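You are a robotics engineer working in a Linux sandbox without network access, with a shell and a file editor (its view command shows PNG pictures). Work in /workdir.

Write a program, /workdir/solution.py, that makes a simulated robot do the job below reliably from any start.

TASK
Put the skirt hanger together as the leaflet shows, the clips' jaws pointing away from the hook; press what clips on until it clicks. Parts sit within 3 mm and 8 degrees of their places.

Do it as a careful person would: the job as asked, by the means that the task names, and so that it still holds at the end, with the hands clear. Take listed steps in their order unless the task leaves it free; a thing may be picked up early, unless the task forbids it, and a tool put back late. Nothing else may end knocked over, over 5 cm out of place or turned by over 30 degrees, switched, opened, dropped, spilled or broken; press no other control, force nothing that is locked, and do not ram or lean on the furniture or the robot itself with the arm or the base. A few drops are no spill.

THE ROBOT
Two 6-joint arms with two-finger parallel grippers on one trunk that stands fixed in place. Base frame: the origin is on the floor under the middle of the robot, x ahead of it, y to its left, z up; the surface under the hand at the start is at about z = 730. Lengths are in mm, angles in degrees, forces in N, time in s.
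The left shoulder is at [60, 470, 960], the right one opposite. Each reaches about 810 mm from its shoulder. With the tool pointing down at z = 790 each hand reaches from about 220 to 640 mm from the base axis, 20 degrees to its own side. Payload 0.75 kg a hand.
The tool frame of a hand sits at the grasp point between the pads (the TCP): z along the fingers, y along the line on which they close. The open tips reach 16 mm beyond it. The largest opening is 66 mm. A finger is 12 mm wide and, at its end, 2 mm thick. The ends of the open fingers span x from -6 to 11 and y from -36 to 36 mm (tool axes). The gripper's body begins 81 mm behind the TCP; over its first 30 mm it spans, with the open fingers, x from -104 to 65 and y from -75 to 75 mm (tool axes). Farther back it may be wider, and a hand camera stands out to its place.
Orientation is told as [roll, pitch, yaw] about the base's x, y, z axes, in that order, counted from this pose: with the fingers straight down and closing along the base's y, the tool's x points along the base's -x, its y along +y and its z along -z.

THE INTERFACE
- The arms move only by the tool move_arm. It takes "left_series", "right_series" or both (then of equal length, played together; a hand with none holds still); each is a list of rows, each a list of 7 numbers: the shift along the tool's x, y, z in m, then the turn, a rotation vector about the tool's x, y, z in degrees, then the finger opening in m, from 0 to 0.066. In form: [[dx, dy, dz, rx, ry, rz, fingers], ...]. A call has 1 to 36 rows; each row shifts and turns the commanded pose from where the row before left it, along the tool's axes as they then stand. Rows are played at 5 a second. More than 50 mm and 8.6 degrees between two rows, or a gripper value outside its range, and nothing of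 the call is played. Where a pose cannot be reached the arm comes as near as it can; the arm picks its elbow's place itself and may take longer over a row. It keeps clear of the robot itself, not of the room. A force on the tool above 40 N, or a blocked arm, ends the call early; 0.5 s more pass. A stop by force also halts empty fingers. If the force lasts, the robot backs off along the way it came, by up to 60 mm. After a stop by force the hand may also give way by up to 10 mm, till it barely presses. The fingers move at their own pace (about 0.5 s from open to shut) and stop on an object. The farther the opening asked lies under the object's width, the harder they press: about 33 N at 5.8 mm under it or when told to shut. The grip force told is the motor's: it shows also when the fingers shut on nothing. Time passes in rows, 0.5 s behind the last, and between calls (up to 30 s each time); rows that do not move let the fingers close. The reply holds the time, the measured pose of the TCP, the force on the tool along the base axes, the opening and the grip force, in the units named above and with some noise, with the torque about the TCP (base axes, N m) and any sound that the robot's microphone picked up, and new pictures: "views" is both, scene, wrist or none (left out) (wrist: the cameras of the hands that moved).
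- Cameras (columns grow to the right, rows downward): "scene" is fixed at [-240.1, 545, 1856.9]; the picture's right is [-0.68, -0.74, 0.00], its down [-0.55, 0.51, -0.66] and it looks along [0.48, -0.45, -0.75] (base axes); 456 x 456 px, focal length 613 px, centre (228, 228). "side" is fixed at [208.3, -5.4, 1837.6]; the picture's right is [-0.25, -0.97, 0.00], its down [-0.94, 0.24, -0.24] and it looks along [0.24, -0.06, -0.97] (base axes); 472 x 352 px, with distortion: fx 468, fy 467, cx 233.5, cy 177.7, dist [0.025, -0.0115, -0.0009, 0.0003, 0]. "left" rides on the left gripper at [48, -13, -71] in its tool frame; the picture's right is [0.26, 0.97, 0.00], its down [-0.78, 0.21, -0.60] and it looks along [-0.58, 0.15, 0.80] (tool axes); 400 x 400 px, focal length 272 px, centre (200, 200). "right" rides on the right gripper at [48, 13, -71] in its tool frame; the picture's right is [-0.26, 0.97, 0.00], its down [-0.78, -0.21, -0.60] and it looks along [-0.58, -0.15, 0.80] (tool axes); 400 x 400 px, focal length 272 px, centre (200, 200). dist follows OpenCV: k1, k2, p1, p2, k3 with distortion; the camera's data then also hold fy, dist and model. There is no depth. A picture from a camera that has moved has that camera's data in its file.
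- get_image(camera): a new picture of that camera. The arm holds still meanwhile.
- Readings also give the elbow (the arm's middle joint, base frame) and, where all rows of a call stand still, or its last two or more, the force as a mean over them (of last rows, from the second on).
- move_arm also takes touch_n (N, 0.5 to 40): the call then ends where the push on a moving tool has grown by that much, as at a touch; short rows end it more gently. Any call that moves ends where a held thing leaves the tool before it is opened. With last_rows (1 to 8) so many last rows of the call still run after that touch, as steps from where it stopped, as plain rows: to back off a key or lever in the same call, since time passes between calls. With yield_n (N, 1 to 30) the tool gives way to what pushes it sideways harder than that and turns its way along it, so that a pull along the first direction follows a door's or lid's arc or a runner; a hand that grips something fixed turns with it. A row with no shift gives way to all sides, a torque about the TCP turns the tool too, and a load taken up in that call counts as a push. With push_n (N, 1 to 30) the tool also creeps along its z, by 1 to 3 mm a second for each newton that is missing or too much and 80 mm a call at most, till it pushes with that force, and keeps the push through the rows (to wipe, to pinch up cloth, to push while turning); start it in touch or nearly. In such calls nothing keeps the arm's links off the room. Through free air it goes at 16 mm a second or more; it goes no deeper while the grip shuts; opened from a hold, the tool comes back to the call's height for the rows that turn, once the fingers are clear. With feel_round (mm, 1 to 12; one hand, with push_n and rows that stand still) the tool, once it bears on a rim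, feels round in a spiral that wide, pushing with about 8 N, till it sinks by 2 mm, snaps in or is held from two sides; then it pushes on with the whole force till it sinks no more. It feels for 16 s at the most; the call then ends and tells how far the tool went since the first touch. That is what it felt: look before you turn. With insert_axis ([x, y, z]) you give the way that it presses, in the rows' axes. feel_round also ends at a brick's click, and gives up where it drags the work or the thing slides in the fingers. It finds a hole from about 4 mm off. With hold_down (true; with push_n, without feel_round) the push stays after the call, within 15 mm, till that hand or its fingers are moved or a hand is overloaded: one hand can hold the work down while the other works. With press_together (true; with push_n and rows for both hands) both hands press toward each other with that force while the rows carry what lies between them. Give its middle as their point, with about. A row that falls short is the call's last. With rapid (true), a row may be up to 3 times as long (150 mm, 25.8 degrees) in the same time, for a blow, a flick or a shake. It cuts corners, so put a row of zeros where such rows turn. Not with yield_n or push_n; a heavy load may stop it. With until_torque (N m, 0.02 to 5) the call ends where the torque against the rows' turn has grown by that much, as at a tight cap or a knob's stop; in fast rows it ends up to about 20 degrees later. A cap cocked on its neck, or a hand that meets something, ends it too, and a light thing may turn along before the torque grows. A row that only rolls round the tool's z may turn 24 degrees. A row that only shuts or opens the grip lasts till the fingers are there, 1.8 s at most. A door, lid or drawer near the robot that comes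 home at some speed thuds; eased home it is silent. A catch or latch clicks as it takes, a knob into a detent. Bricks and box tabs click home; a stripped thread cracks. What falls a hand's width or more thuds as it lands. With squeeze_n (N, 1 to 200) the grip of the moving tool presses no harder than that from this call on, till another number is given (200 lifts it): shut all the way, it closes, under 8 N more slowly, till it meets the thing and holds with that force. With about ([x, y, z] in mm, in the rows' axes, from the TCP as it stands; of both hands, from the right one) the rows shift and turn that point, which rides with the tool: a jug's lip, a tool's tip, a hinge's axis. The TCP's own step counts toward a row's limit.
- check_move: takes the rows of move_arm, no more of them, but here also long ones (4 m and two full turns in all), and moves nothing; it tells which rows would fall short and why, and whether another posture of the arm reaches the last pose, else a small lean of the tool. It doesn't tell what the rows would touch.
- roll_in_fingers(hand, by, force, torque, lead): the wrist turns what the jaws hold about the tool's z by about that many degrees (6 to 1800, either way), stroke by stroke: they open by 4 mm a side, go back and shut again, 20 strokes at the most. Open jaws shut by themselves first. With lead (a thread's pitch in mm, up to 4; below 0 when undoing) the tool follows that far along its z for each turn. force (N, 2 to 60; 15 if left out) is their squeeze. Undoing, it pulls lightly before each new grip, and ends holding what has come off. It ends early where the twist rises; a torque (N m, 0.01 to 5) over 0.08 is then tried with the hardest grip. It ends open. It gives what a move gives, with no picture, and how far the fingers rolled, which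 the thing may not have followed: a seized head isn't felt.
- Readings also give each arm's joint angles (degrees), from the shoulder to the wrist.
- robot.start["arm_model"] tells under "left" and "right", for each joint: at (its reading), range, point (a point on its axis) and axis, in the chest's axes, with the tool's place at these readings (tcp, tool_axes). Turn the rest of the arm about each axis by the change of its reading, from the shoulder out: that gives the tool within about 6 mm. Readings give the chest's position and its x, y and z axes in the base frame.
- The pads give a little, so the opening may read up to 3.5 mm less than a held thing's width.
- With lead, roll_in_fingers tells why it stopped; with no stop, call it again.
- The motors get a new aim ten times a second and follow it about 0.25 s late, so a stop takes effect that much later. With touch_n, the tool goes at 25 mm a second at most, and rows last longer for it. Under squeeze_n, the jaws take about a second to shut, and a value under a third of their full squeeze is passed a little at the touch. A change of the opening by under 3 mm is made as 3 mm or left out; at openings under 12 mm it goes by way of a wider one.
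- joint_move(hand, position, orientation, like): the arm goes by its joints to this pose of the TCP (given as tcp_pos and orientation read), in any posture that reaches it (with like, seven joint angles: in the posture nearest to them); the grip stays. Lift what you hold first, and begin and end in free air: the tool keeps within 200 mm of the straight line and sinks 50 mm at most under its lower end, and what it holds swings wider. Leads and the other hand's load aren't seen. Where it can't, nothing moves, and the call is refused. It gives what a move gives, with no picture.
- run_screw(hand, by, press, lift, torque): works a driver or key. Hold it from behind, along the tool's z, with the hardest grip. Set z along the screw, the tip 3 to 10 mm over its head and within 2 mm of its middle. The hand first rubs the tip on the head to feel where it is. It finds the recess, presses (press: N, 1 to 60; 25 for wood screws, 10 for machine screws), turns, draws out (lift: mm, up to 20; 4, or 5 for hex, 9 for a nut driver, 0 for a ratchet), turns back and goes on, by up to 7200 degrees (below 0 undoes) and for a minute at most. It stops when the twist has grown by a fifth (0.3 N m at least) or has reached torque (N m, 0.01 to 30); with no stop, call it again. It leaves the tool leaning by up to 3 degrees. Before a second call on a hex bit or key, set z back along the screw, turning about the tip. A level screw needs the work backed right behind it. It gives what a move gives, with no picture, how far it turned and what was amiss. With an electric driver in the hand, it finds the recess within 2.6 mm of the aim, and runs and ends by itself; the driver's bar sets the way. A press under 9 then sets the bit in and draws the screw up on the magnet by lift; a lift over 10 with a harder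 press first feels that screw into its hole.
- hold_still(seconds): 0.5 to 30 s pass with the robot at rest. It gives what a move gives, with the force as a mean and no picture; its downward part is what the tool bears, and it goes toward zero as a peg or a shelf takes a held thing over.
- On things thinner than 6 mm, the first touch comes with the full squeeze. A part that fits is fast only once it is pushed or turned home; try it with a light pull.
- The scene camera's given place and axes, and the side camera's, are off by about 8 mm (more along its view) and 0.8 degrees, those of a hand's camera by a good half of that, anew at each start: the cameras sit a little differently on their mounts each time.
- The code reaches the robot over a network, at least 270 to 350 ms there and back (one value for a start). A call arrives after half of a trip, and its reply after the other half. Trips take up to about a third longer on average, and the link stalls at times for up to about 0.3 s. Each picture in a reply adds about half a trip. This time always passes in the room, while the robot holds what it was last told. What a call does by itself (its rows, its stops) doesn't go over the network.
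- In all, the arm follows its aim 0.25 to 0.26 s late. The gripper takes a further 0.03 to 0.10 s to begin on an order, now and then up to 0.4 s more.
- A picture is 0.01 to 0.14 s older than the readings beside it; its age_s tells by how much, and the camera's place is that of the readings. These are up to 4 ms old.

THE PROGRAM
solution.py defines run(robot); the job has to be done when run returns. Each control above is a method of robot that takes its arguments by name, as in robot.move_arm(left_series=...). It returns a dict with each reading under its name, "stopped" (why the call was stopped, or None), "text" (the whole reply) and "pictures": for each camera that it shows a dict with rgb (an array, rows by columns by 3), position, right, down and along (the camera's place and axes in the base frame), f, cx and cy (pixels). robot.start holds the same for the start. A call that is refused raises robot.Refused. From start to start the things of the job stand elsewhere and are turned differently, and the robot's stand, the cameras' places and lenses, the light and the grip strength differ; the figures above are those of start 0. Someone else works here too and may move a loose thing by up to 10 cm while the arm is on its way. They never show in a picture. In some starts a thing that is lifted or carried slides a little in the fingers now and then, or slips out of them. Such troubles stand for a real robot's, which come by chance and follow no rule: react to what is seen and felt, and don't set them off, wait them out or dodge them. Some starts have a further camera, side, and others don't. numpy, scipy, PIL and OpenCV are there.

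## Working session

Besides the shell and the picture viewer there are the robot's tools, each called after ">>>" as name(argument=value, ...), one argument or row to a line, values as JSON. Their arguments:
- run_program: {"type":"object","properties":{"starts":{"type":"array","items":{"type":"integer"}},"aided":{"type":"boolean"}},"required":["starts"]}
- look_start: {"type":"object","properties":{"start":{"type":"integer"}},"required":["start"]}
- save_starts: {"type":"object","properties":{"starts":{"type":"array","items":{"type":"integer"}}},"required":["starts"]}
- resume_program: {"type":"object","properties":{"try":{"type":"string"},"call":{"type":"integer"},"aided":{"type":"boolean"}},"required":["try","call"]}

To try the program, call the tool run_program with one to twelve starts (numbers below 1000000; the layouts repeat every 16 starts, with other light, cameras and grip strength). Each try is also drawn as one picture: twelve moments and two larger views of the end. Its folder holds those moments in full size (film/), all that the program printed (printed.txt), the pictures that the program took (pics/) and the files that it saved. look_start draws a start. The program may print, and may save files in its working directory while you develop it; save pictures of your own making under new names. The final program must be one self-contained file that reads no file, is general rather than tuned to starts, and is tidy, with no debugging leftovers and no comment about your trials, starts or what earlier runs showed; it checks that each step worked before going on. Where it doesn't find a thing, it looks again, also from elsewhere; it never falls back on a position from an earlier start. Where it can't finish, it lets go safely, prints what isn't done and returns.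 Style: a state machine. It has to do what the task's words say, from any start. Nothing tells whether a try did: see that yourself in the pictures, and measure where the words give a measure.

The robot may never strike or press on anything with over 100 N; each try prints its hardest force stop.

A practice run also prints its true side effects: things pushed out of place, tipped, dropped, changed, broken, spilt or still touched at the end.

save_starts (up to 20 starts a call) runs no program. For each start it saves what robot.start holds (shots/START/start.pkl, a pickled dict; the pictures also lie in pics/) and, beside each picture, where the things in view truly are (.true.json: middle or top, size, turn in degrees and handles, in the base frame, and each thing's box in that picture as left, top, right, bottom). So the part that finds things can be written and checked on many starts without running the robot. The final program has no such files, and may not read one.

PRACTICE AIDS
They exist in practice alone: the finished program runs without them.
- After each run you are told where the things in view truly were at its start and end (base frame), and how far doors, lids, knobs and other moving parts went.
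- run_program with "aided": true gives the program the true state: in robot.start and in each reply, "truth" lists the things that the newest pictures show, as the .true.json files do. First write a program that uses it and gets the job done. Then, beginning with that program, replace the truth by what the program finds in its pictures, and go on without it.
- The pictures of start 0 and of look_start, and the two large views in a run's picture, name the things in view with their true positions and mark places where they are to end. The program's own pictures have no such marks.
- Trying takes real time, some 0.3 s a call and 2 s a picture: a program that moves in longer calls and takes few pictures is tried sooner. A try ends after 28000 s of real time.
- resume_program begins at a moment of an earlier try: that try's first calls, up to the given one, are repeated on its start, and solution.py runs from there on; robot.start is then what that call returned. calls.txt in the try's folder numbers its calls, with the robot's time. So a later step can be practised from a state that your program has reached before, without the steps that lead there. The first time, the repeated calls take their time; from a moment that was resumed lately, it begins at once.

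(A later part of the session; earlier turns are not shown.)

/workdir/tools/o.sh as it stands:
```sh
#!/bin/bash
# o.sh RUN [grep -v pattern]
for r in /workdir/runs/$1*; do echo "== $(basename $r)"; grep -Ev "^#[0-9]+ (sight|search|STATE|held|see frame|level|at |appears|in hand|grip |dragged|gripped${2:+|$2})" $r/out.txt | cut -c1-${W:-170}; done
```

```bash
cd /workdir; W=200 tools/o.sh 029
```

```text
== 029_start0
#0 move right 2.56 (468.0 -446.0 735.0 y88.9 t0.0) (3.8 0.0 18.2 y0.0 t180.0) True
#1 inspect 0.87 162.81 (468.9 -446.3 733.9 y90.6 t0.4) true(472 -455 735 y-90 t0)
#7 SLID [-0.   0.  -0.   0.   1.9  0. ]
#11 hover [ 0.54  0.53 10.23  0.11 -0.21 -0.17] bias(-1.6 1.5 -0.1 y0.8)
#12 probe [ 0.5   0.31  3.    0.   -0.18 -0.23] [-4.  -4.7  6.2]
#13 down [ 2.3  -1.37  2.78 -0.2  -0.29 -0.12] [-8.6 -8.7  6. ]
#13 IN plate 0
#14 press [ 2.73 -2.17  1.74 -0.4  -0.47 -0.25] [ 3.1  1.6 13. ]
#15 press [ 2.65 -1.93  1.56 -0.3  -0.47 -0.34] [-2.4 -3.9 17.4]
#16      t=943.1 move_arm   {'heard': 'snap, snap'}
#16 press [ 2.48 -2.16  0.16 -0.31 -0.57 -0.36] [ 4.1  3.7 23.5]
#20 CHECK plate 0.76 [-1.6  -0.24  3.1  -0.66  0.65 -0.46] true(482 -95 747 y-91 t0)
#20 MARK 13 t= 949.1 cpu 1
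#20 move right 9.55 (518.0 -446.0 735.0 y90.0 t0.0) (-0.0 -1.6 23.1 y-90.0 t172.0) True
#21 inspect 0.97 125.49 (519.5 -446.3 738.3 y90.6 t0.8) true(523 -455 735 y-90 t0)
#39 hover [ 0.44  0.04 14.9  -0.14  0.05 -0.15] bias(-0.4 2.1 -2.8 y0.9)
#40 probe [-0.03 -0.7   5.54 -0.06 -0.05 -0.09] [-2.6 -2.8  2.4]
#41 down [ 0.47 -1.73 -0.78 -0.29 -0.23 -0.01] [0.7 1.3 5.2]
#41 IN marker 0
#42 press [ 0.75 -1.56 -1.08  0.   -0.73 -0.22] [ 4.7  4.1 11.2]
#43      t=990.8 move_arm   {'heard': 'snap'}
#43 press [ 0.25 -1.36 -2.32  0.3  -0.84 -0.39] [-0.5 -3.1 15.9]
#47 CHECK marker 0.89 [-0.17  0.85  2.05 -0.14 -0.04 -0.33] true(510 -95 735 y-91 t0)
#47 MARK 14 t= 996.8 cpu 2
#47 move right 35.06 (570.0 -414.0 735.0 y-30.0 t0.0) (-5.1 0.0 20.3 y0.0 t148.0) True
#48 inspect 0.78 61.61 (562.4 -409.4 747.3 y-29.7 t0.1) true(575 -425 735 y0 t0)
#49 inspect 0.84 54.58 (560.9 -408.6 749.4 y-29.4 t0.3) true(575 -425 735 y0 t0)
#59 WIDTH 0.0
#63 found 0.73 (572.0 -416.0 735.0 y20.0 t0.0)
#63 found 0.56 (662.0 -212.0 730.0 y0.0 t0.0)
#63 found 0.5 (694.0 -184.0 730.0 y20.0 t0.0)
#63 found 0.46 (710.0 -172.0 730.0 y20.0 t0.0)
#63 found 0.46 (752.0 -598.0 735.0 y20.0 t0.0)
#63 found 0.44 (748.0 -138.0 730.0 y0.0 t0.0)
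#63 found 0.43 (742.0 -474.0 735.0 y20.0 t0.0)
#63 found 0.41 (724.0 -158.0 730.0 y0.0 t0.0)
#63 found 0.41 (678.0 -194.0 730.0 y0.0 t0.0)
#63 move right 35.06 (572.0 -416.0 735.0 y50.0 t0.0) (-5.1 0.0 20.3 y0.0 t148.0) True
#64 inspect 0.74 62.28 (563.6 -424.2 747.6 y50.0 t0.1) true(575 -425 735 y0 t0)
#65 inspect 0.82 54.61 (562.3 -425.3 749.2 y49.9 t0.2) true(575 -425 735 y0 t0)
#71 WIDTH 0.0
#78 found 0.82 (572.0 -414.0 735.0 y0.0 t0.0)
#78 found 0.46 (364.0 -234.0 730.0 y20.0 t0.0)
#78 found 0.45 (218.0 -640.0 730.0 y0.0 t0.0)
#78 found 0.45 (350.0 -190.0 735.0 y20.0 t0.0)
#78 found 0.44 (308.0 -236.0 730.0 y20.0 t0.0)
#78 move right 35.05 (572.0 -414.0 735.0 y-30.0 t0.0) (-5.1 0.0 20.3 y0.0 t148.0) True
#79 inspect 0.76 60.52 (562.5 -409.4 746.8 y-29.8 t0.1) true(575 -425 735 y0 t0)
#80 inspect 0.82 54.9 (560.8 -409.0 748.1 y-29.9 t0.2) true(575 -425 735 y0 t0)
#85 WIDTH 0.0
#92 found 0.95 (572.0 -416.0 730.0 y20.0 t0.0)
#92 found 0.6 (550.0 -66.0 730.0 y20.0 t0.0)
#92 found 0.59 (348.0 26.0 730.0 y20.0 t0.0)
#92 found 0.54 (350.0 -36.0 730.0 y20.0 t0.0)
#92 found 0.52 (288.0 -36.0 735.0 y20.0 t0.0)
#92 found 0.52 (350.0 -186.0 735.0 y20.0 t0.0)
#92 found 0.48 (566.0 -80.0 730.0 y20.0 t0.0)
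#92 found 0.48 (290.0 -186.0 735.0 y20.0 t0.0)
#92 found 0.46 (524.0 -102.0 735.0 y0.0 t0.0)
#92 move right 35.08 (572.0 -416.0 730.0 y50.0 t0.0) (-5.1 0.0 20.3 y0.0 t148.0) True
#94 inspect 0.72 61.98 (563.8 -424.5 746.9 y50.1 t1.3) true(575 -425 735 y0 t0)
#95 inspect 0.82 54.45 (562.2 -425.5 749.1 y50.2 t1.3) true(575 -425 735 y0 t0)
#99 WIDTH 0.0
#107 move right 33.64 (550.0 -66.0 730.0 y50.0 t0.0) (-5.1 0.0 20.3 y0.0 t148.0) True
#109 inspect 0.3 42.25 (545.6 -66.1 731.4 y50.0 t0.0) true(575 -425 735 y0 t0)
#109 move left 11.15 (348.0 26.0 730.0 y-70.0 t0.0) (1.6 0.0 21.1 y0.0 t172.0) True
#111 inspect 0.32 52.06 (344.2 25.0 736.5 y-68.7 t22.4) true(575 -425 735 y0 t0)
#111 move right 35.76 (364.0 -234.0 730.0 y110.0 t0.0) (-5.1 0.0 20.3 y0.0 t148.0) True
#113 inspect 0.68 11.02 (363.0 -223.2 737.1 y110.0 t1.1) true(575 -425 735 y0 t0)
#114 inspect 0.13 39.02 (367.6 -227.8 739.5 y109.8 t18.0) true(575 -425 735 y0 t0)
#114 move right 36.39 (218.0 -640.0 730.0 y-150.0 t0.0) (-5.1 0.0 20.3 y0.0 t148.0) True
#116 inspect 0.19 53.22 (218.7 -643.1 730.3 y-150.0 t0.0) true(575 -425 735 y0 t0)
#116 move right 33.44 (662.0 -212.0 730.0 y30.0 t0.0) (-5.1 0.0 20.3 y0.0 t148.0) True
#118 inspect 0.18 49.53 (665.4 -218.3 731.0 y30.0 t0.0) true(575 -425 735 y0 t0)
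#118 move right 53.49 (694.0 -184.0 730.0 y20.0 t0.0) (-5.1 0.0 20.3 y0.0 t148.0) True
#119 inspect 0.08 50.77 (698.4 -183.0 731.5 y20.0 t0.0) true(575 -425 735 y0 t0)
#119 move right 34.57 (632.0 -472.0 735.0 y30.0 t0.0) (-5.1 0.0 20.3 y0.0 t148.0) True
#120 inspect 0.76 57.87 (628.4 -477.4 743.6 y29.1 t0.1) true(575 -425 735 y0 t0)
#121 inspect 0.85 53.56 (627.4 -477.6 744.1 y29.1 t0.2) true(575 -425 735 y0 t0)
#126 WIDTH 0.0
#130 found 0.95 (638.0 -472.0 730.0 y0.0 t0.0)
#130 found 0.79 (572.0 -416.0 735.0 y20.0 t0.0)
#130 found 0.41 (734.0 -174.0 735.0 y20.0 t0.0)
#130 move right 34.55 (638.0 -472.0 730.0 y30.0 t0.0) (-5.1 0.0 20.3 y0.0 t148.0) True
#131 inspect 0.77 61.11 (628.9 -477.0 743.0 y29.8 t0.1) true(575 -425 735 y0 t0)
#132 inspect 0.85 54.72 (627.6 -478.1 744.9 y29.4 t0.2) true(575 -425 735 y0 t0)
#136 WIDTH 0.0
#143 found 0.93 (634.0 -470.0 735.0 y0.0 t0.0)
#143 found 0.5 (410.0 -186.0 730.0 y20.0 t0.0)
#143 found 0.48 (364.0 -236.0 730.0 y20.0 t0.0)
#143 found 0.45 (352.0 -192.0 730.0 y20.0 t0.0)
#143 found 0.45 (308.0 -238.0 730.0 y20.0 t0.0)
#143 found 0.42 (750.0 -596.0 735.0 y0.0 t0.0)
#143 move right 34.55 (634.0 -470.0 735.0 y30.0 t0.0) (-5.1 0.0 20.3 y0.0 t148.0) True
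#144 inspect 0.78 58.64 (628.1 -476.7 743.5 y29.8 t0.1) true(575 -425 735 y0 t0)
#145 inspect 0.85 53.55 (627.1 -477.6 744.5 y29.8 t0.2) true(575 -425 735 y0 t0)
#149 WIDTH 0.0
#156 found 0.81 (636.0 -466.0 730.0 y0.0 t0.0)
#156 found 0.55 (350.0 -186.0 735.0 y20.0 t0.0)
#156 found 0.55 (348.0 26.0 730.0 y20.0 t0.0)
#156 found 0.54 (350.0 -36.0 730.0 y20.0 t0.0)
#156 found 0.52 (552.0 -66.0 730.0 y20.0 t0.0)
#156 found 0.47 (290.0 -186.0 735.0 y20.0 t0.0)
#156 found 0.45 (290.0 -34.0 735.0 y20.0 t0.0)
#156 found 0.44 (350.0 -138.0 730.0 y20.0 t0.0)
#159 END 14 t= 1294.5 cpu 9
```

```bash
cd /workdir; ls; ls src tools; wc -l src/*.py
```

```text
__pycache__
exp
pics
runs
shots
solution.py
src
start0
tools
v
src:
a_geom.py
b_shapes.py
c_parts.py
d_vision.py
e_arm.py
f_bench.py
g_job.py

tools:
ba.pkl
base.py
bias.py
build.sh
clipfit.py
dev.py
ed.py
geo.py
lib.py
mont.py
o.sh
offline.py
partfit.py
see.py
vis0.py
   96 src/a_geom.py
  103 src/b_shapes.py
  107 src/c_parts.py
  242 src/d_vision.py
  311 src/e_arm.py
  240 src/f_bench.py
  587 src/g_job.py
 1686 total
```

```bash
cd /workdir; cat src/g_job.py
```

```text
# ---------------------------------------------------------------------------- the job

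# stuff, lying, top: what a part looks like, at what height it is laid out, and how tall it is.
# period: the turn after which it is the same again.
# point, yaw, width: where and how turned the fingers' ends take it, and how wide it is there.
# ahead: how far the hand moves toward its camera's side to look straight down on what has to fit.
# aside, high: how far sideways, and how high over the table, the part is held to see the seat past it.
# rim: how high above its seat the part is when it just touches what it goes onto.
# middle, span: its holes or the ends of its slot lie at middle - span and middle + span.
# clicks: whether it clips on.
Kind = namedtuple("Kind", "stuff lying top period point yaw width ahead aside high rim middle span clicks")
KINDS = {"bar": Kind(STEEL, TRAY + 8, 5.4, 180, (0, 0, -1.5), 0, 11.8, 106, 18, 38, 13.1, 0, (135, 0), False),
         "strip": Kind(BROWN, TRAY + 8, 8.8, 180, (0, 0, 2.5), 90, 18, -28, 22, 32, 7.4, 0, (0, 60), True),
         "clip": Kind(PINK, TRAY, 17.5, 360, (0, 0.9, 4), 0, 47, -20, 0, 30, 10.5, 10.5, (12, 0), True),
         "hook": Kind(DARK, TRAY + 8, 7, 360, (0, -43, 2), 90, 54, -28, 0, 32, 13.4, -43, (16, 0), False),
         "plate": Kind(BROWN, TRAY, 8.6, 180, (0, 0, 2.5), 0, 23.8, -20, 28, 32, 6.8, 0, (16, 0), True),
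         "marker": Kind(YELLOW, TRAY, 15.9, 180, (0, 0, 7), 90, 25.4, -22, 0, 30, 11, 0, (0, 10), True),
         "cap": Kind(DARK, TRAY, 12.8, 30, (0, 0, 5), 0, 17.8, -25, 0, 30, 7.8, 0, (0, 0), True)}

# The leaflet's steps: each part and its seat on the frame.
STEPS = ([("bar", flat(0, y, 7.6)) for y in BAR_YS]
         + [("strip", flat(k * LEG_X, BAR_YS[1], 13)) for k in (1, -1)]
         + [("clip", flat(k * CLIP_X, y - 10.5, 2.5)) for y in BAR_YS for k in (-1, 1)]
         + [("hook", flat(0, RAIL_Y + 43, 7.8)), ("plate", flat(0, RAIL_Y, 14.4)), ("marker", flat(0, 114, 4))]
         + [("cap", flat(k * LEG_X, RAIL_Y, 7.8)) for k in (-1, 1)])

# Where on the frame one hand lays a part down for the other.
STAGES = {"bar": flat(0, -54, 7.6), "strip": flat(-111, BAR_YS[1], 13)}


def assembled(count):
    """The parts that are on the frame after so many steps. The hook droops until the plate holds it."""
    droop = pose((0, -32, 0), rot((-7, 0, 0))) @ pose((0, 32, 0))
    return [(name, seat @ droop if name == "hook" and k == count - 1 else seat)
            for k, (name, seat) in enumerate(STEPS[:count])]


def hanger_shape(count):
    shape = frame_shape()
    for name, seat in assembled(count):
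        shape.add(SHAPES[name], seat)
    return shape


Move = namedtuple("Move", "cost arm source grasp target final")


class Job(Bench):
    """The state machine: each state is a method that returns the next one."""
    PATIENCE = 90  # states for one step

    def __init__(self, robot):
        super().__init__(robot)
        self.steps = list(STEPS)
        self.loose = {name: [] for name in KINDS}
        self.checkpoint = self.set_up
        self.move = self.lane = self.home = self.area = None
        self.part = self.origin = self.held = self.appears = self.taken = None
        self.askew = False
        self.effort = self.looks = self.tries = self.pushes = 0

    def run(self):
        state = self.set_up
        while state:
            log("STATE", state.__name__, self.steps[0][0] if self.steps else "")
            self.effort += 1
            try:
                state = self.give_up() if self.effort > self.PATIENCE else state()
            except (Setback, self.robot.Refused):
                log("SETBACK", WHERE())
                state = self.recover

    @property
    def name(self):
        return self.steps[0][0]

    @property
    def kind(self):
        return KINDS[self.name]

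    @property
    def shape(self):
        return SHAPES[self.name]

    @property
    def arm(self):
        return self.move.arm

    @property
    def target(self):
        return self.frame @ self.move.target

    @property
    def placed(self):
        return [(name, self.frame @ seat) for name, seat in assembled(len(STEPS) - len(self.steps))]

    # ------------------------------------------------------------------------ getting ready

    def set_up(self):
        """Calibrate the arms in turn, until both have seen the frame in one place."""
        lays = {}
        for arm in self.arms:
            arm.resume()
        for arm in (self.right, self.left) * 3:
            if arm in lays and self.tie(arm, lays[arm]):
                self.checkpoint = self.map_table
                return self.map_table
            if not self.locate(arm, 2 if arm in lays else 6):
                break
            lays[arm] = len(self.lays) - 1
        self.effort += 60
        return self.set_up

    def map_table(self):
        """Find the parts, and a place between the trays where both arms reach the frame."""
        right, left = self.survey(self.right, -430), self.survey(self.left, 240)
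        trays = [plan.layer(GREEN, TRAY) > 0.5 for plan in (right, left)]
        right_ys, left_ys = (Plan.Y[tray.sum(1) > 40, 0] for tray in trays)
        if not (len(right_ys) and len(left_ys)):
            self.effort += 60
            return self.map_table
        far = Plan.X[0, trays[0].sum(0) > 40].max()
        self.lane = (right_ys.max() + left_ys.min()) / 2
        self.home = flat(370, np.clip(-110, right_ys.max() + 175, left_ys.min() - 168), TABLE, -90)
        self.area = ((Plan.Y > right_ys.min() - 100) & (Plan.Y < left_ys.max() + 100)
                     & (Plan.X < far + np.where(Plan.Y < right_ys.max(), 70, 10)))
        log("trays", right_ys[[0, -1]], left_ys[[0, -1]], far)
        for name, kind in KINDS.items():
            count = sum(n == name for n, _ in STEPS)
            found = (left if name in STAGES else right).spot(SHAPES[name], kind.stuff, kind.lying, kind.top,
                                                             kind.period, count, self.area)
            self.loose[name] = sorted((T for score, T in found if score > 0.3), key=lambda T: -apart(T, self.home))
            log(name, [(round(float(s), 2), P(T)) for s, T in found])
        self.checkpoint = self.find_frame
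        return self.bring_frame

    def find_frame(self):
        arm = self.other(self.arm) if self.right.laden or self.left.laden else self.arms[self.effort % 2]
        if self.locate(arm, 2):
            return self.bring_frame
        self.effort += 40
        return self.find_frame

    def bring_frame(self):
        """Drag the frame to its place, unless the held part's target is still in reach."""
        laden = self.right.laden or self.left.laden
        if laden and self.reaches(self.arm, self.arm.tool, self.target @ self.move.grasp):
            return self.carry
        slack = 3 if self.touches and not laden else 1
        if apart(self.frame, self.home) > 10 * slack or abs(wrap(yaw_of(self.frame) - yaw_of(self.home))) > 5 * slack:
            return self.bring_frame if self.drag_frame(self.frame_way(self.home, self.lane)) else self.find_frame
        return self.carry if laden else self.search if self.move else self.touch_table

    def touch_table(self):
        """Feel how high the table is for each hand."""
        for arm in self.arms:
            self.other(arm).park()
            point = act(self.frame, (-70 * arm.side, 0, 0))
            arm.opening = OPEN
            arm.travel(arm.over(point, arm.bearing(point), 90), look=True)
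            if not self.see_frame(arm, (3, 3, 2, 0.5, 0.5, 1)):
                return self.find_frame
            for x, y in ((-95, -40), (-40, 30)):
                self.sound(arm, act(levelled(self.frame, TABLE), (x * arm.side, y, 0)))
            log("error", arm.error)
        self.checkpoint, self.effort = self.search, 0
        mark(self, "ready")
        return self.choose

    # ------------------------------------------------------------------------ taking a part

    def reaches(self, arm, start, goal):
        """Tells whether the arm can carry a part from one pose of its tool to another without tilting it."""
        begin, end = (raised(T, CLEAR + 10 - T[2, 3]) for T in (start, goal))
        return (arm.joints(goal) is not None and arm.joints(begin) is not None
                and arm.line(arm.joints(begin), end, level=True) is not None)

    def best_move(self, arm, source, target, final):
        """The easiest way for an arm to take the part from a pose to a place on the frame, or None."""
        kind, moves = self.kind, []
        spins = [flat(0, 0, 0, spin) for spin in range(0, 360, kind.period)]
        for turn, lean in product((0, 180)[:1 + (len(spins) < 3)], (0, 8, -8, 16, -16, 24, -24, 32)):
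            grasp = pinch(kind.point, kind.yaw + turn, lean)

            def strains(poses, base):
                qs = [(T, arm.joints(base @ T @ grasp)) for T in poses]
                return [(T, 2 * max(0, 12 - arm.chain.margin(q)) + 0.02 * abs(q[5])) for T, q in qs if q is not None]

            ends = strains([target @ spin for spin in spins], self.frame)
            for (start, a), (goal, b) in product(strains([source @ spin for spin in spins], np.eye(4)), ends):
                cramped = 4 * max(0, 5 - self.room(start @ grasp))
                moves.append(Move(abs(lean) + a + b + cramped, arm, start, grasp, goal, final))
        moves.sort(key=lambda m: m.cost)
        return next((m for m in moves if self.reaches(arm, m.source @ m.grasp, self.frame @ m.target @ m.grasp)), None)

    def route(self, source):
        """The first move on the part's easiest way to its seat, or None."""
        seat, stage, moves = self.steps[0][1], STAGES.get(self.name), []
        for arm in self.arms:
            moves.append(self.best_move(arm, source, seat, True))
            if stage is not None and apart(source, self.frame @ stage) > 30:
                first = self.best_move(arm, source, stage, False)
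                second = first and self.best_move(self.other(arm), self.frame @ stage, seat, True)
                moves.append(second and first._replace(cost=12 + 0.2 * first.cost + second.cost))
        return min(filter(None, moves), key=lambda m: m.cost, default=None)

    def room(self, tool):
        """How far the fingers may stand off the part on each side before they meet another loose part."""
        near = [act(inv(tool) @ T, SHAPES[name].points) for name, poses in self.loose.items() for T in poses
                if 10 < apart(T, tool) < 120]
        x, y, z = np.vstack(near + [np.zeros((0, 3))]).T
        up = TIP[2] - z
        beside = (up > -2) & (x > -3 - 0.36 * up) & (x < 11 + 0.2 * up)
        return (np.abs(y) - 2.1 - 0.44 * up)[beside].min(initial=99) - self.kind.width / 2

    def choose(self):
        """Decide which part is next, which hand takes it and how."""
        if not self.steps:
            return self.finish
        loose, grasp = self.loose[self.name], pinch(self.kind.point, self.kind.yaw)
        loose[:] = sorted(loose, key=lambda T: min(5, self.room(T @ grasp)))
        while loose:
            self.part = loose.pop()
            move = self.route(self.part)
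            if move:
                self.move = move
                log("move", self.arm.name, self.move.cost, P(self.move.source), P(self.move.grasp), self.move.final)
                return self.inspect
        return self.search

    def lookout(self, tool, aside=0.0):
        """The tool's pose shifted so that the camera looks straight down on the part's place, as far as it reaches."""
        along = unit(tool[:3, 0] * (1, 1, 0))
        ahead = self.kind.ahead - 36 * (tool[:3, 2] @ along)
        goals = (pose(along * shift + np.cross(along, UP) * aside * self.arm.side) @ tool
                 for shift in (ahead, 0.6 * ahead, 0))
        return next((T for T in goals if self.arm.joints(raised(T, CLEAR - T[2, 3]), margin=4) is not None
                     and self.arm.joints(T, margin=4) is not None), tool)

    def support(self, view, part):
        """The height of the flat place that the part lies on, or None if it lies askew."""
        ring = act(inv(view.camera) @ levelled(part, TRAY), np.c_[arc(0, 0, 35, 24), np.zeros(24)])
        green = likeness(tones(view.sample(view.rgb, view.pixels(ring)[None])[0], view.white), GREEN)
        if green[view.shows(ring)].sum() > 0.3 * view.shows(ring).sum():
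            heights = [TRAY, self.kind.lying]
        else:
            heights = [TABLE, self.frame[2, 3] + STAGES.get(self.name, np.eye(4))[2, 3]]
        height = min(heights, key=lambda z: abs(z - part[2, 3]))
        return height if abs(height - part[2, 3]) < 4 and tilt_of(part) < 5 else None

    def fit_lying(self, view, guess, others=()):
        """Fit the part near a guess: first as lying flat, else as tilted. A clip may lie either way round."""
        pivot = pose(act(guess, self.kind.point))
        guesses = [guess, guess @ flat(0, 1.8, 0, 180)][:1 + (self.name == "clip")]
        best = max((view.fit(self.shape, T, (5, 5, 3, 0.7, 0.7, 4), pivot, others) for T in guesses),
                   key=lambda fit: fit.share)
        for tilt, T in product(((0, 0), (18, 0), (-18, 0), (0, 18), (0, -18)), guesses):
            if best.share < 0.7:
                T = T @ twist((0, 0, 0.3 * abs(sum(tilt)), *tilt, 0))
                tilted = view.fit(self.shape, T, (8, 8, 6, 7, 7, 8), pivot, others)
                best = tilted if tilted.share > best.share + 0.12 else best
        return best

    def inspect(self):
        """Find the part's exact pose from near by."""
        arm, part = self.arm, self.move.source
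        self.other(arm).park()
        arm.opening = OPEN
        for _ in range(3):
            arm.travel(self.lookout(raised(levelled(part, part[2, 3]) @ self.move.grasp, 32)), look=True)
            view, others = arm.view(), [(self.hanger, self.frame)]
            fit = self.fit_lying(view, part, others)
            log("inspect", fit.share, fit.seen, P(fit.pose), TRUE(self.name, fit.pose))
            if fit.share < 0.55 or self.is_placed(fit.pose):
                return self.choose
            if self.move.final and self.pushes < 3 and self.miss(fit)[0] < 2.5:
                return self.check
            if self.kind.period > 90 and abs(yaw_of(inv(part) @ fit.pose)) > 25:
                self.loose[self.name].append(fit.pose)
                return self.choose
            near, height = apart(fit.pose, part) < 6, self.support(view, fit.pose)
            part, self.askew = fit.pose, height is None
            if not self.askew:
                part = view.fit(self.shape, levelled(part, height), (2, 2, 0.1, 0.1, 0.1, 1),
                                pose(act(arm.tool, (30, 0, 45))), others).pose
            log("level", P(part), height)
            if near:
                break
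        self.part = part
        if self.origin is None:
            self.origin = levelled(part, height or TRAY)
        return self.pick

    def is_placed(self, part):
        return any(name == self.name and apart(T, part) < 12 for name, T in self.placed)

    def pick(self):
        """Take the part, and note how it sits in the fingers."""
        arm, kind, grasp = self.arm, self.kind, self.move.grasp
        goal = self.part @ grasp
        arm.opening = min(OPEN, kind.width + 2 * np.clip(self.room(goal) - 1.5, 3.5, 7.5))
        arm.go(raised(goal, 25), step=20)
        arm.descend(goal, kind.top - kind.point[2] + 4)
        log("at", untwist(inv(goal) @ arm.tool), arm.force, arm.opening)
        arm.grip(0, look=True)
        log("grip", arm.width, arm.force)
        if abs(arm.width - kind.width) > 3.5:
            log("WIDTH", arm.width)
            return self.recover
        off = untwist(pose(-TIP) @ inv(arm.tool) @ goal @ pose(TIP))
        part = arm.tool @ pose(TIP) @ twist(off * (1, 0, 1, 0, 1, 0)) @ pose(-TIP) @ inv(grasp)
        self.appears = inv(arm.tool) @ part
        for _ in range(2):
            fit = self.fit_held(self.appears)
            self.appears = inv(arm.tool) @ fit.pose
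        if self.name == "clip" and self.fit_held(self.appears @ flat(0, 1.8, 0, 180), 2).share > fit.share:
            log("FLIPPED")
            return self.recover
        off = untwist(pose(-TIP) @ self.appears @ inv(part) @ arm.tool @ pose(TIP))
        log("appears", off, fit.share)
        self.held = flat(*TIP, off[5]) @ pose(-TIP) @ inv(arm.tool) @ part
        self.taken = self.held, self.appears
        self.tries = self.looks = self.pushes = 0
        self.left.heard = self.right.heard = ""
        arm.laden = True
        return self.lift

    def lift(self):
        """Lift the part. If it is caught on the frame and takes that along, put it down again."""
        arm, start = self.arm, self.arm.tool
        on_seat = apart(self.part, self.frame @ self.steps[0][1]) < 40
        arm.lift(25, look=on_seat)
        if on_seat and not self.see_frame(arm, (3, 3, 0.3, 0.15, 0.15, 1), pose(act(arm.tool, (30, 0, 40))),
                                          [(self.shape, arm.tool @ self.held)]):
            log("CAUGHT")
            arm.go(start, step=4, free=False)
            self.let_go(12)
            return self.find_frame
        return self.set_aside if self.askew else self.carry

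    def fit_held(self, guess, slack=1.0):
        arm = self.arm
        return arm.view().fit(self.shape, arm.tool @ guess, np.array((1.5, 0.5, 1.5, 0.4, 1.5, 0.5)) * slack,
                              arm.tool @ pose(TIP))

    def see_held(self):
        """Tells whether the part is in the hand, and takes note of how far it has slid since it was taken."""
        arm = self.arm
        if arm.width < self.kind.width - 5:
            return False
        fit = self.fit_held(self.appears)
        if fit.share < 0.7:
            fit = max(fit, self.fit_held(self.appears, 4), key=lambda f: f.share)
        if fit.share < 0.45:
            log("UNSEEN", fit.share)
            self.askew = True
            return True
        self.appears = inv(arm.tool) @ fit.pose
        sight = pose(TIP - 3 * UP, rot((0, -27, 0)))
        slide = untwist(inv(sight) @ self.appears @ inv(self.taken[1]) @ sight)
        log("held", fit.share, fit.seen, slide, arm.width)
        slide *= np.abs(slide) > (0.7, 0.7, 2, 1.5, 0.8, 1)
        if slide.any():
            log("SLID", slide)
        self.held = sight @ twist(slide) @ inv(sight) @ self.taken[0]
        return True

    def search(self):
        """Look for the part: first around where it was last, then over each third of the table."""
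        kind, rounds = self.kind, self.looks % 4
        self.looks += 1
        if rounds == 0 and self.move:
            plan = self.look_around(self.arm, self.part[:3, 3])
        else:
            sides = [(self.right, -430), (self.right, -160), (self.left, 240)]
            plan = self.survey(*sides[::-1 if self.name in STAGES else 1][rounds - 1])
            self.effort += 10
        known = self.loose[self.name]
        found = [hit for z in (TABLE, kind.lying)
                 for hit in plan.spot(self.shape, kind.stuff, z, kind.top, kind.period, 9, self.area)]
        fresh = []
        for score, T in sorted(found, key=lambda hit: -hit[0]):
            if score > 0.4 and not self.is_placed(T) and all(apart(T, K) > 15 for K in known + fresh):
                fresh.append(T)
                log("found", score, P(T))
        known += fresh[:3][::-1]
        return self.choose

    # ------------------------------------------------------------------------ putting it in its place

    def over_target(self, height, offset=np.eye(4)):
        return raised(self.target @ offset, height) @ inv(self.held)

    def standing(self):
        """The held part's pose in its target's frame, taken at the fingers."""
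        point = pose((*self.kind.point[:2], 0))
        return untwist(inv(self.target @ point) @ self.arm.tool @ self.held @ point)

    def carry(self):
        """Bring the part near its place, and look at both."""
        arm, expected = self.arm, self.target
        self.other(arm).park()
        goal = self.lookout(self.over_target(self.kind.high - self.move.target[2, 3]), self.kind.aside)
        if apart(arm.tool, self.over_target(0)) < 20:
            arm.go(goal, step=12, look=True, free=False)
        else:
            arm.travel(goal, look=True)
        if not self.see_held():
            return self.dropped
        pivot, others = pose(act(arm.tool, (30, 0, 40))), [(self.shape, arm.tool @ self.held)]
        if not any(self.see_frame(arm, (s, s, 0.3, 0.15, 0.15, s / 2.5), pivot, others) for s in (4, 9)):
            return self.find_frame
        if self.name not in ("clip", "marker"):
            others += [(SHAPES[name], T) for name, T in self.placed]
            self.see_frame(arm, (1, 1, 0.1, 0.07, 0.07, 0.4), pivot, others, SHAPES["frame"])
        if apart(expected, self.target) > 12:
            return self.carry
        return self.lay_down if not self.move.final else self.set_aside if self.askew else self.insert

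    def set_aside(self):
        """Choose a flat place for the part, so that it can be taken anew."""
        place = STAGES.get(self.name, inv(self.frame) @ self.origin)
        for spin in (0, 180, 90, 270)[:2 if self.name in STAGES else 4]:
            target = place @ flat(0, 0, 0, spin)
            if self.reaches(self.arm, self.arm.tool, self.frame @ target @ inv(self.held)):
                self.move = self.move._replace(target=target, final=False)
                return self.carry if self.name in STAGES else self.lay_down
        self.askew, self.tries = False, 0
        return self.carry

    def lay_down(self):
        arm = self.arm
        if self.name in STAGES:
            arm.go(self.over_target(self.kind.high - self.move.target[2, 3]))
        else:
            arm.travel(self.over_target(20))
        arm.settle(self.over_target(15), 2)
        arm.go(self.over_target(-1), step=4, free=False)
        log("laid", self.standing())
        self.part = self.target
        self.let_go(12)
        self.loose[self.name].append(self.target)
        return self.choose

    def insert(self):
        """Lower the part onto its seat. Each further try aims a little farther off."""
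        arm, kind = self.arm, self.kind
        spread = min(1.3, 0.25 * max(0, self.tries - 1))
        offset = flat(*self.random.normal(size=2) * spread, 0, self.random.normal() * 0.25 * spread)
        arm.go(self.over_target(kind.high - self.move.target[2, 3], offset), step=20)
        for _ in range(6):
            arm.go(self.over_target(kind.rim + 3, offset), step=6)
            miss = self.standing() - untwist(offset)
            if np.hypot(miss[0], miss[1]) + max(kind.span) * np.radians(abs(miss[5])) < 0.9:
                break
        log("hover", self.standing(), HOVER(self))
        arm.go(self.over_target(kind.rim - 6, offset), step=1.5, free=False)
        log("probe", self.standing(), arm.force)
        if self.standing()[2] < kind.rim - 2:
            arm.go(self.over_target(-2, offset), step=2, free=False)
            log("down", self.standing(), arm.force)
            if self.standing()[2] < 3.5:
                log("IN", self.name, self.tries)
                return self.press
        self.tries += 1
        arm.lift(kind.high - self.move.target[2, 3] - self.standing()[2], look=True)
        if not self.see_held():
            return self.dropped
        return self.carry if self.tries < 12 else self.set_aside

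    def press_on(self, limit):
        """Press ever harder, until it clicks or the force has reached the limit."""
        arm, command = self.arm, self.arm.command
        for _ in range(round(limit / 6)):
            if not self.clicked():
                arm.bear_down(6)
                log("press", self.standing(), arm.force)
        arm.play([command])

    def clicked(self):
        return any(sound in arm.heard for arm in self.arms for sound in ("snap", "click"))

    def miss(self, fit):
        """How far beside and how far above their places the holes of a part are seen."""
        holes = np.outer((-1, 1), (*self.kind.span, 0)) + (0, self.kind.middle, 0)
        off = act(inv(self.target) @ fit.pose, holes) - holes
        return np.abs(off[:, :2]).max(), off[:, 2].max()

    def press(self):
        self.part = self.target
        self.press_on(24 if self.kind.clicks else 6)
        self.let_go(7)
        return self.check

    def push_home(self):
        """Press on the part with the tips of the shut fingers."""
        arm = self.arm
        self.pushes += 1
        goal = self.target @ pose((0, self.kind.middle, self.kind.top), self.move.grasp[:3, :3]) @ pose(-TIP)
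        arm.opening = 0
        arm.go(raised(goal, 20))
        arm.settle(raised(goal, 6), 1.2)
        arm.go(goal, step=2, free=False)
        self.press_on(24 + 3 * self.pushes if self.kind.clicks else 9)
        arm.lift(20)
        arm.opening = OPEN
        return self.check

    def let_go(self, play):
        arm = self.arm
        arm.laden = False
        arm.grip(arm.width + play)
        arm.lift(20)
        arm.opening = OPEN

    def check(self):
        """See that the part is on its seat, and that it has clicked if it clips on."""
        arm = self.arm
        arm.go(self.lookout(raised(self.target @ self.move.grasp, 32)), look=True)
        pivot = pose(act(arm.tool, (30, 0, 45)))
        if not any(self.see_frame(arm, (s, s, 0.3, 0.15, 0.15, s / 2.5), pivot, [(self.shape, self.target)])
                   for s in (3, 9)):
            self.locate(arm, 2)
            arm.travel(raised(self.target @ self.move.grasp, 32))
            return self.check
        fit = self.fit_lying(arm.view(), self.target)
        log("CHECK", self.name, fit.share, untwist(inv(self.target) @ fit.pose), TRUE(self.name, self.target))
        beside, above = self.miss(fit)
        in_place = fit.share > 0.45 and beside < 3.5
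        if not self.clicked() and (self.kind.clicks or not in_place or above > 2 + self.kind.rim / 2):
            self.part = self.target
            return self.push_home if in_place and self.pushes < 3 else self.search
        del self.steps[0]
        self.hanger = hanger_shape(len(STEPS) - len(self.steps))
        self.origin, self.effort, self.pushes = None, 0, 0
        self.left.heard = self.right.heard = ""
        mark(self, len(STEPS) - len(self.steps))
        return self.choose

    # ------------------------------------------------------------------------ setbacks and the end

    def dropped(self):
        """The fingers have lost the part."""
        log("DROPPED", P(self.arm.tool @ self.held))
        self.part = levelled(self.arm.tool @ self.held, TRAY)
        self.let_go(self.kind.width + 10)
        return self.check if self.move.final and apart(self.part, self.target) < 10 else self.search

    def recover(self):
        """Get the hands clear after a stop or a bad grasp, and go on from what they hold."""
        for arm in self.arms:
            if not arm.laden and arm.tool[2, 3] < CLEAR - 20:
                arm.grip(arm.width + 8)
                arm.lift(30)
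            if not arm.laden:
                arm.opening = OPEN
        if not (self.left.laden or self.right.laden):
            return self.checkpoint
        self.arm.grip(0, look=True)
        if not self.see_held():
            return self.dropped
        self.arm.lift(max(5, CLEAR - self.arm.tool[2, 3]))
        return self.bring_frame

    def give_up(self):
        """Put down what is held, and tell what is left to do."""
        print("Not done:", ", ".join(name for name, _ in self.steps))
        for arm in self.arms:
            with suppress(Setback, self.robot.Refused):
                if arm.laden:
                    arm.go(raised(arm.tool, TABLE - (arm.tool @ self.held)[2, 3]), step=5, free=False, touch_n=8)
            with suppress(Setback, self.robot.Refused):
                arm.laden = False
                arm.grip(arm.width + 15)
                arm.park()

    def finish(self):
        self.checkpoint = self.finish
        for arm in self.arms:
            arm.park()
        print("The hanger is assembled.")


def run(robot):
    Job(robot).run()
```

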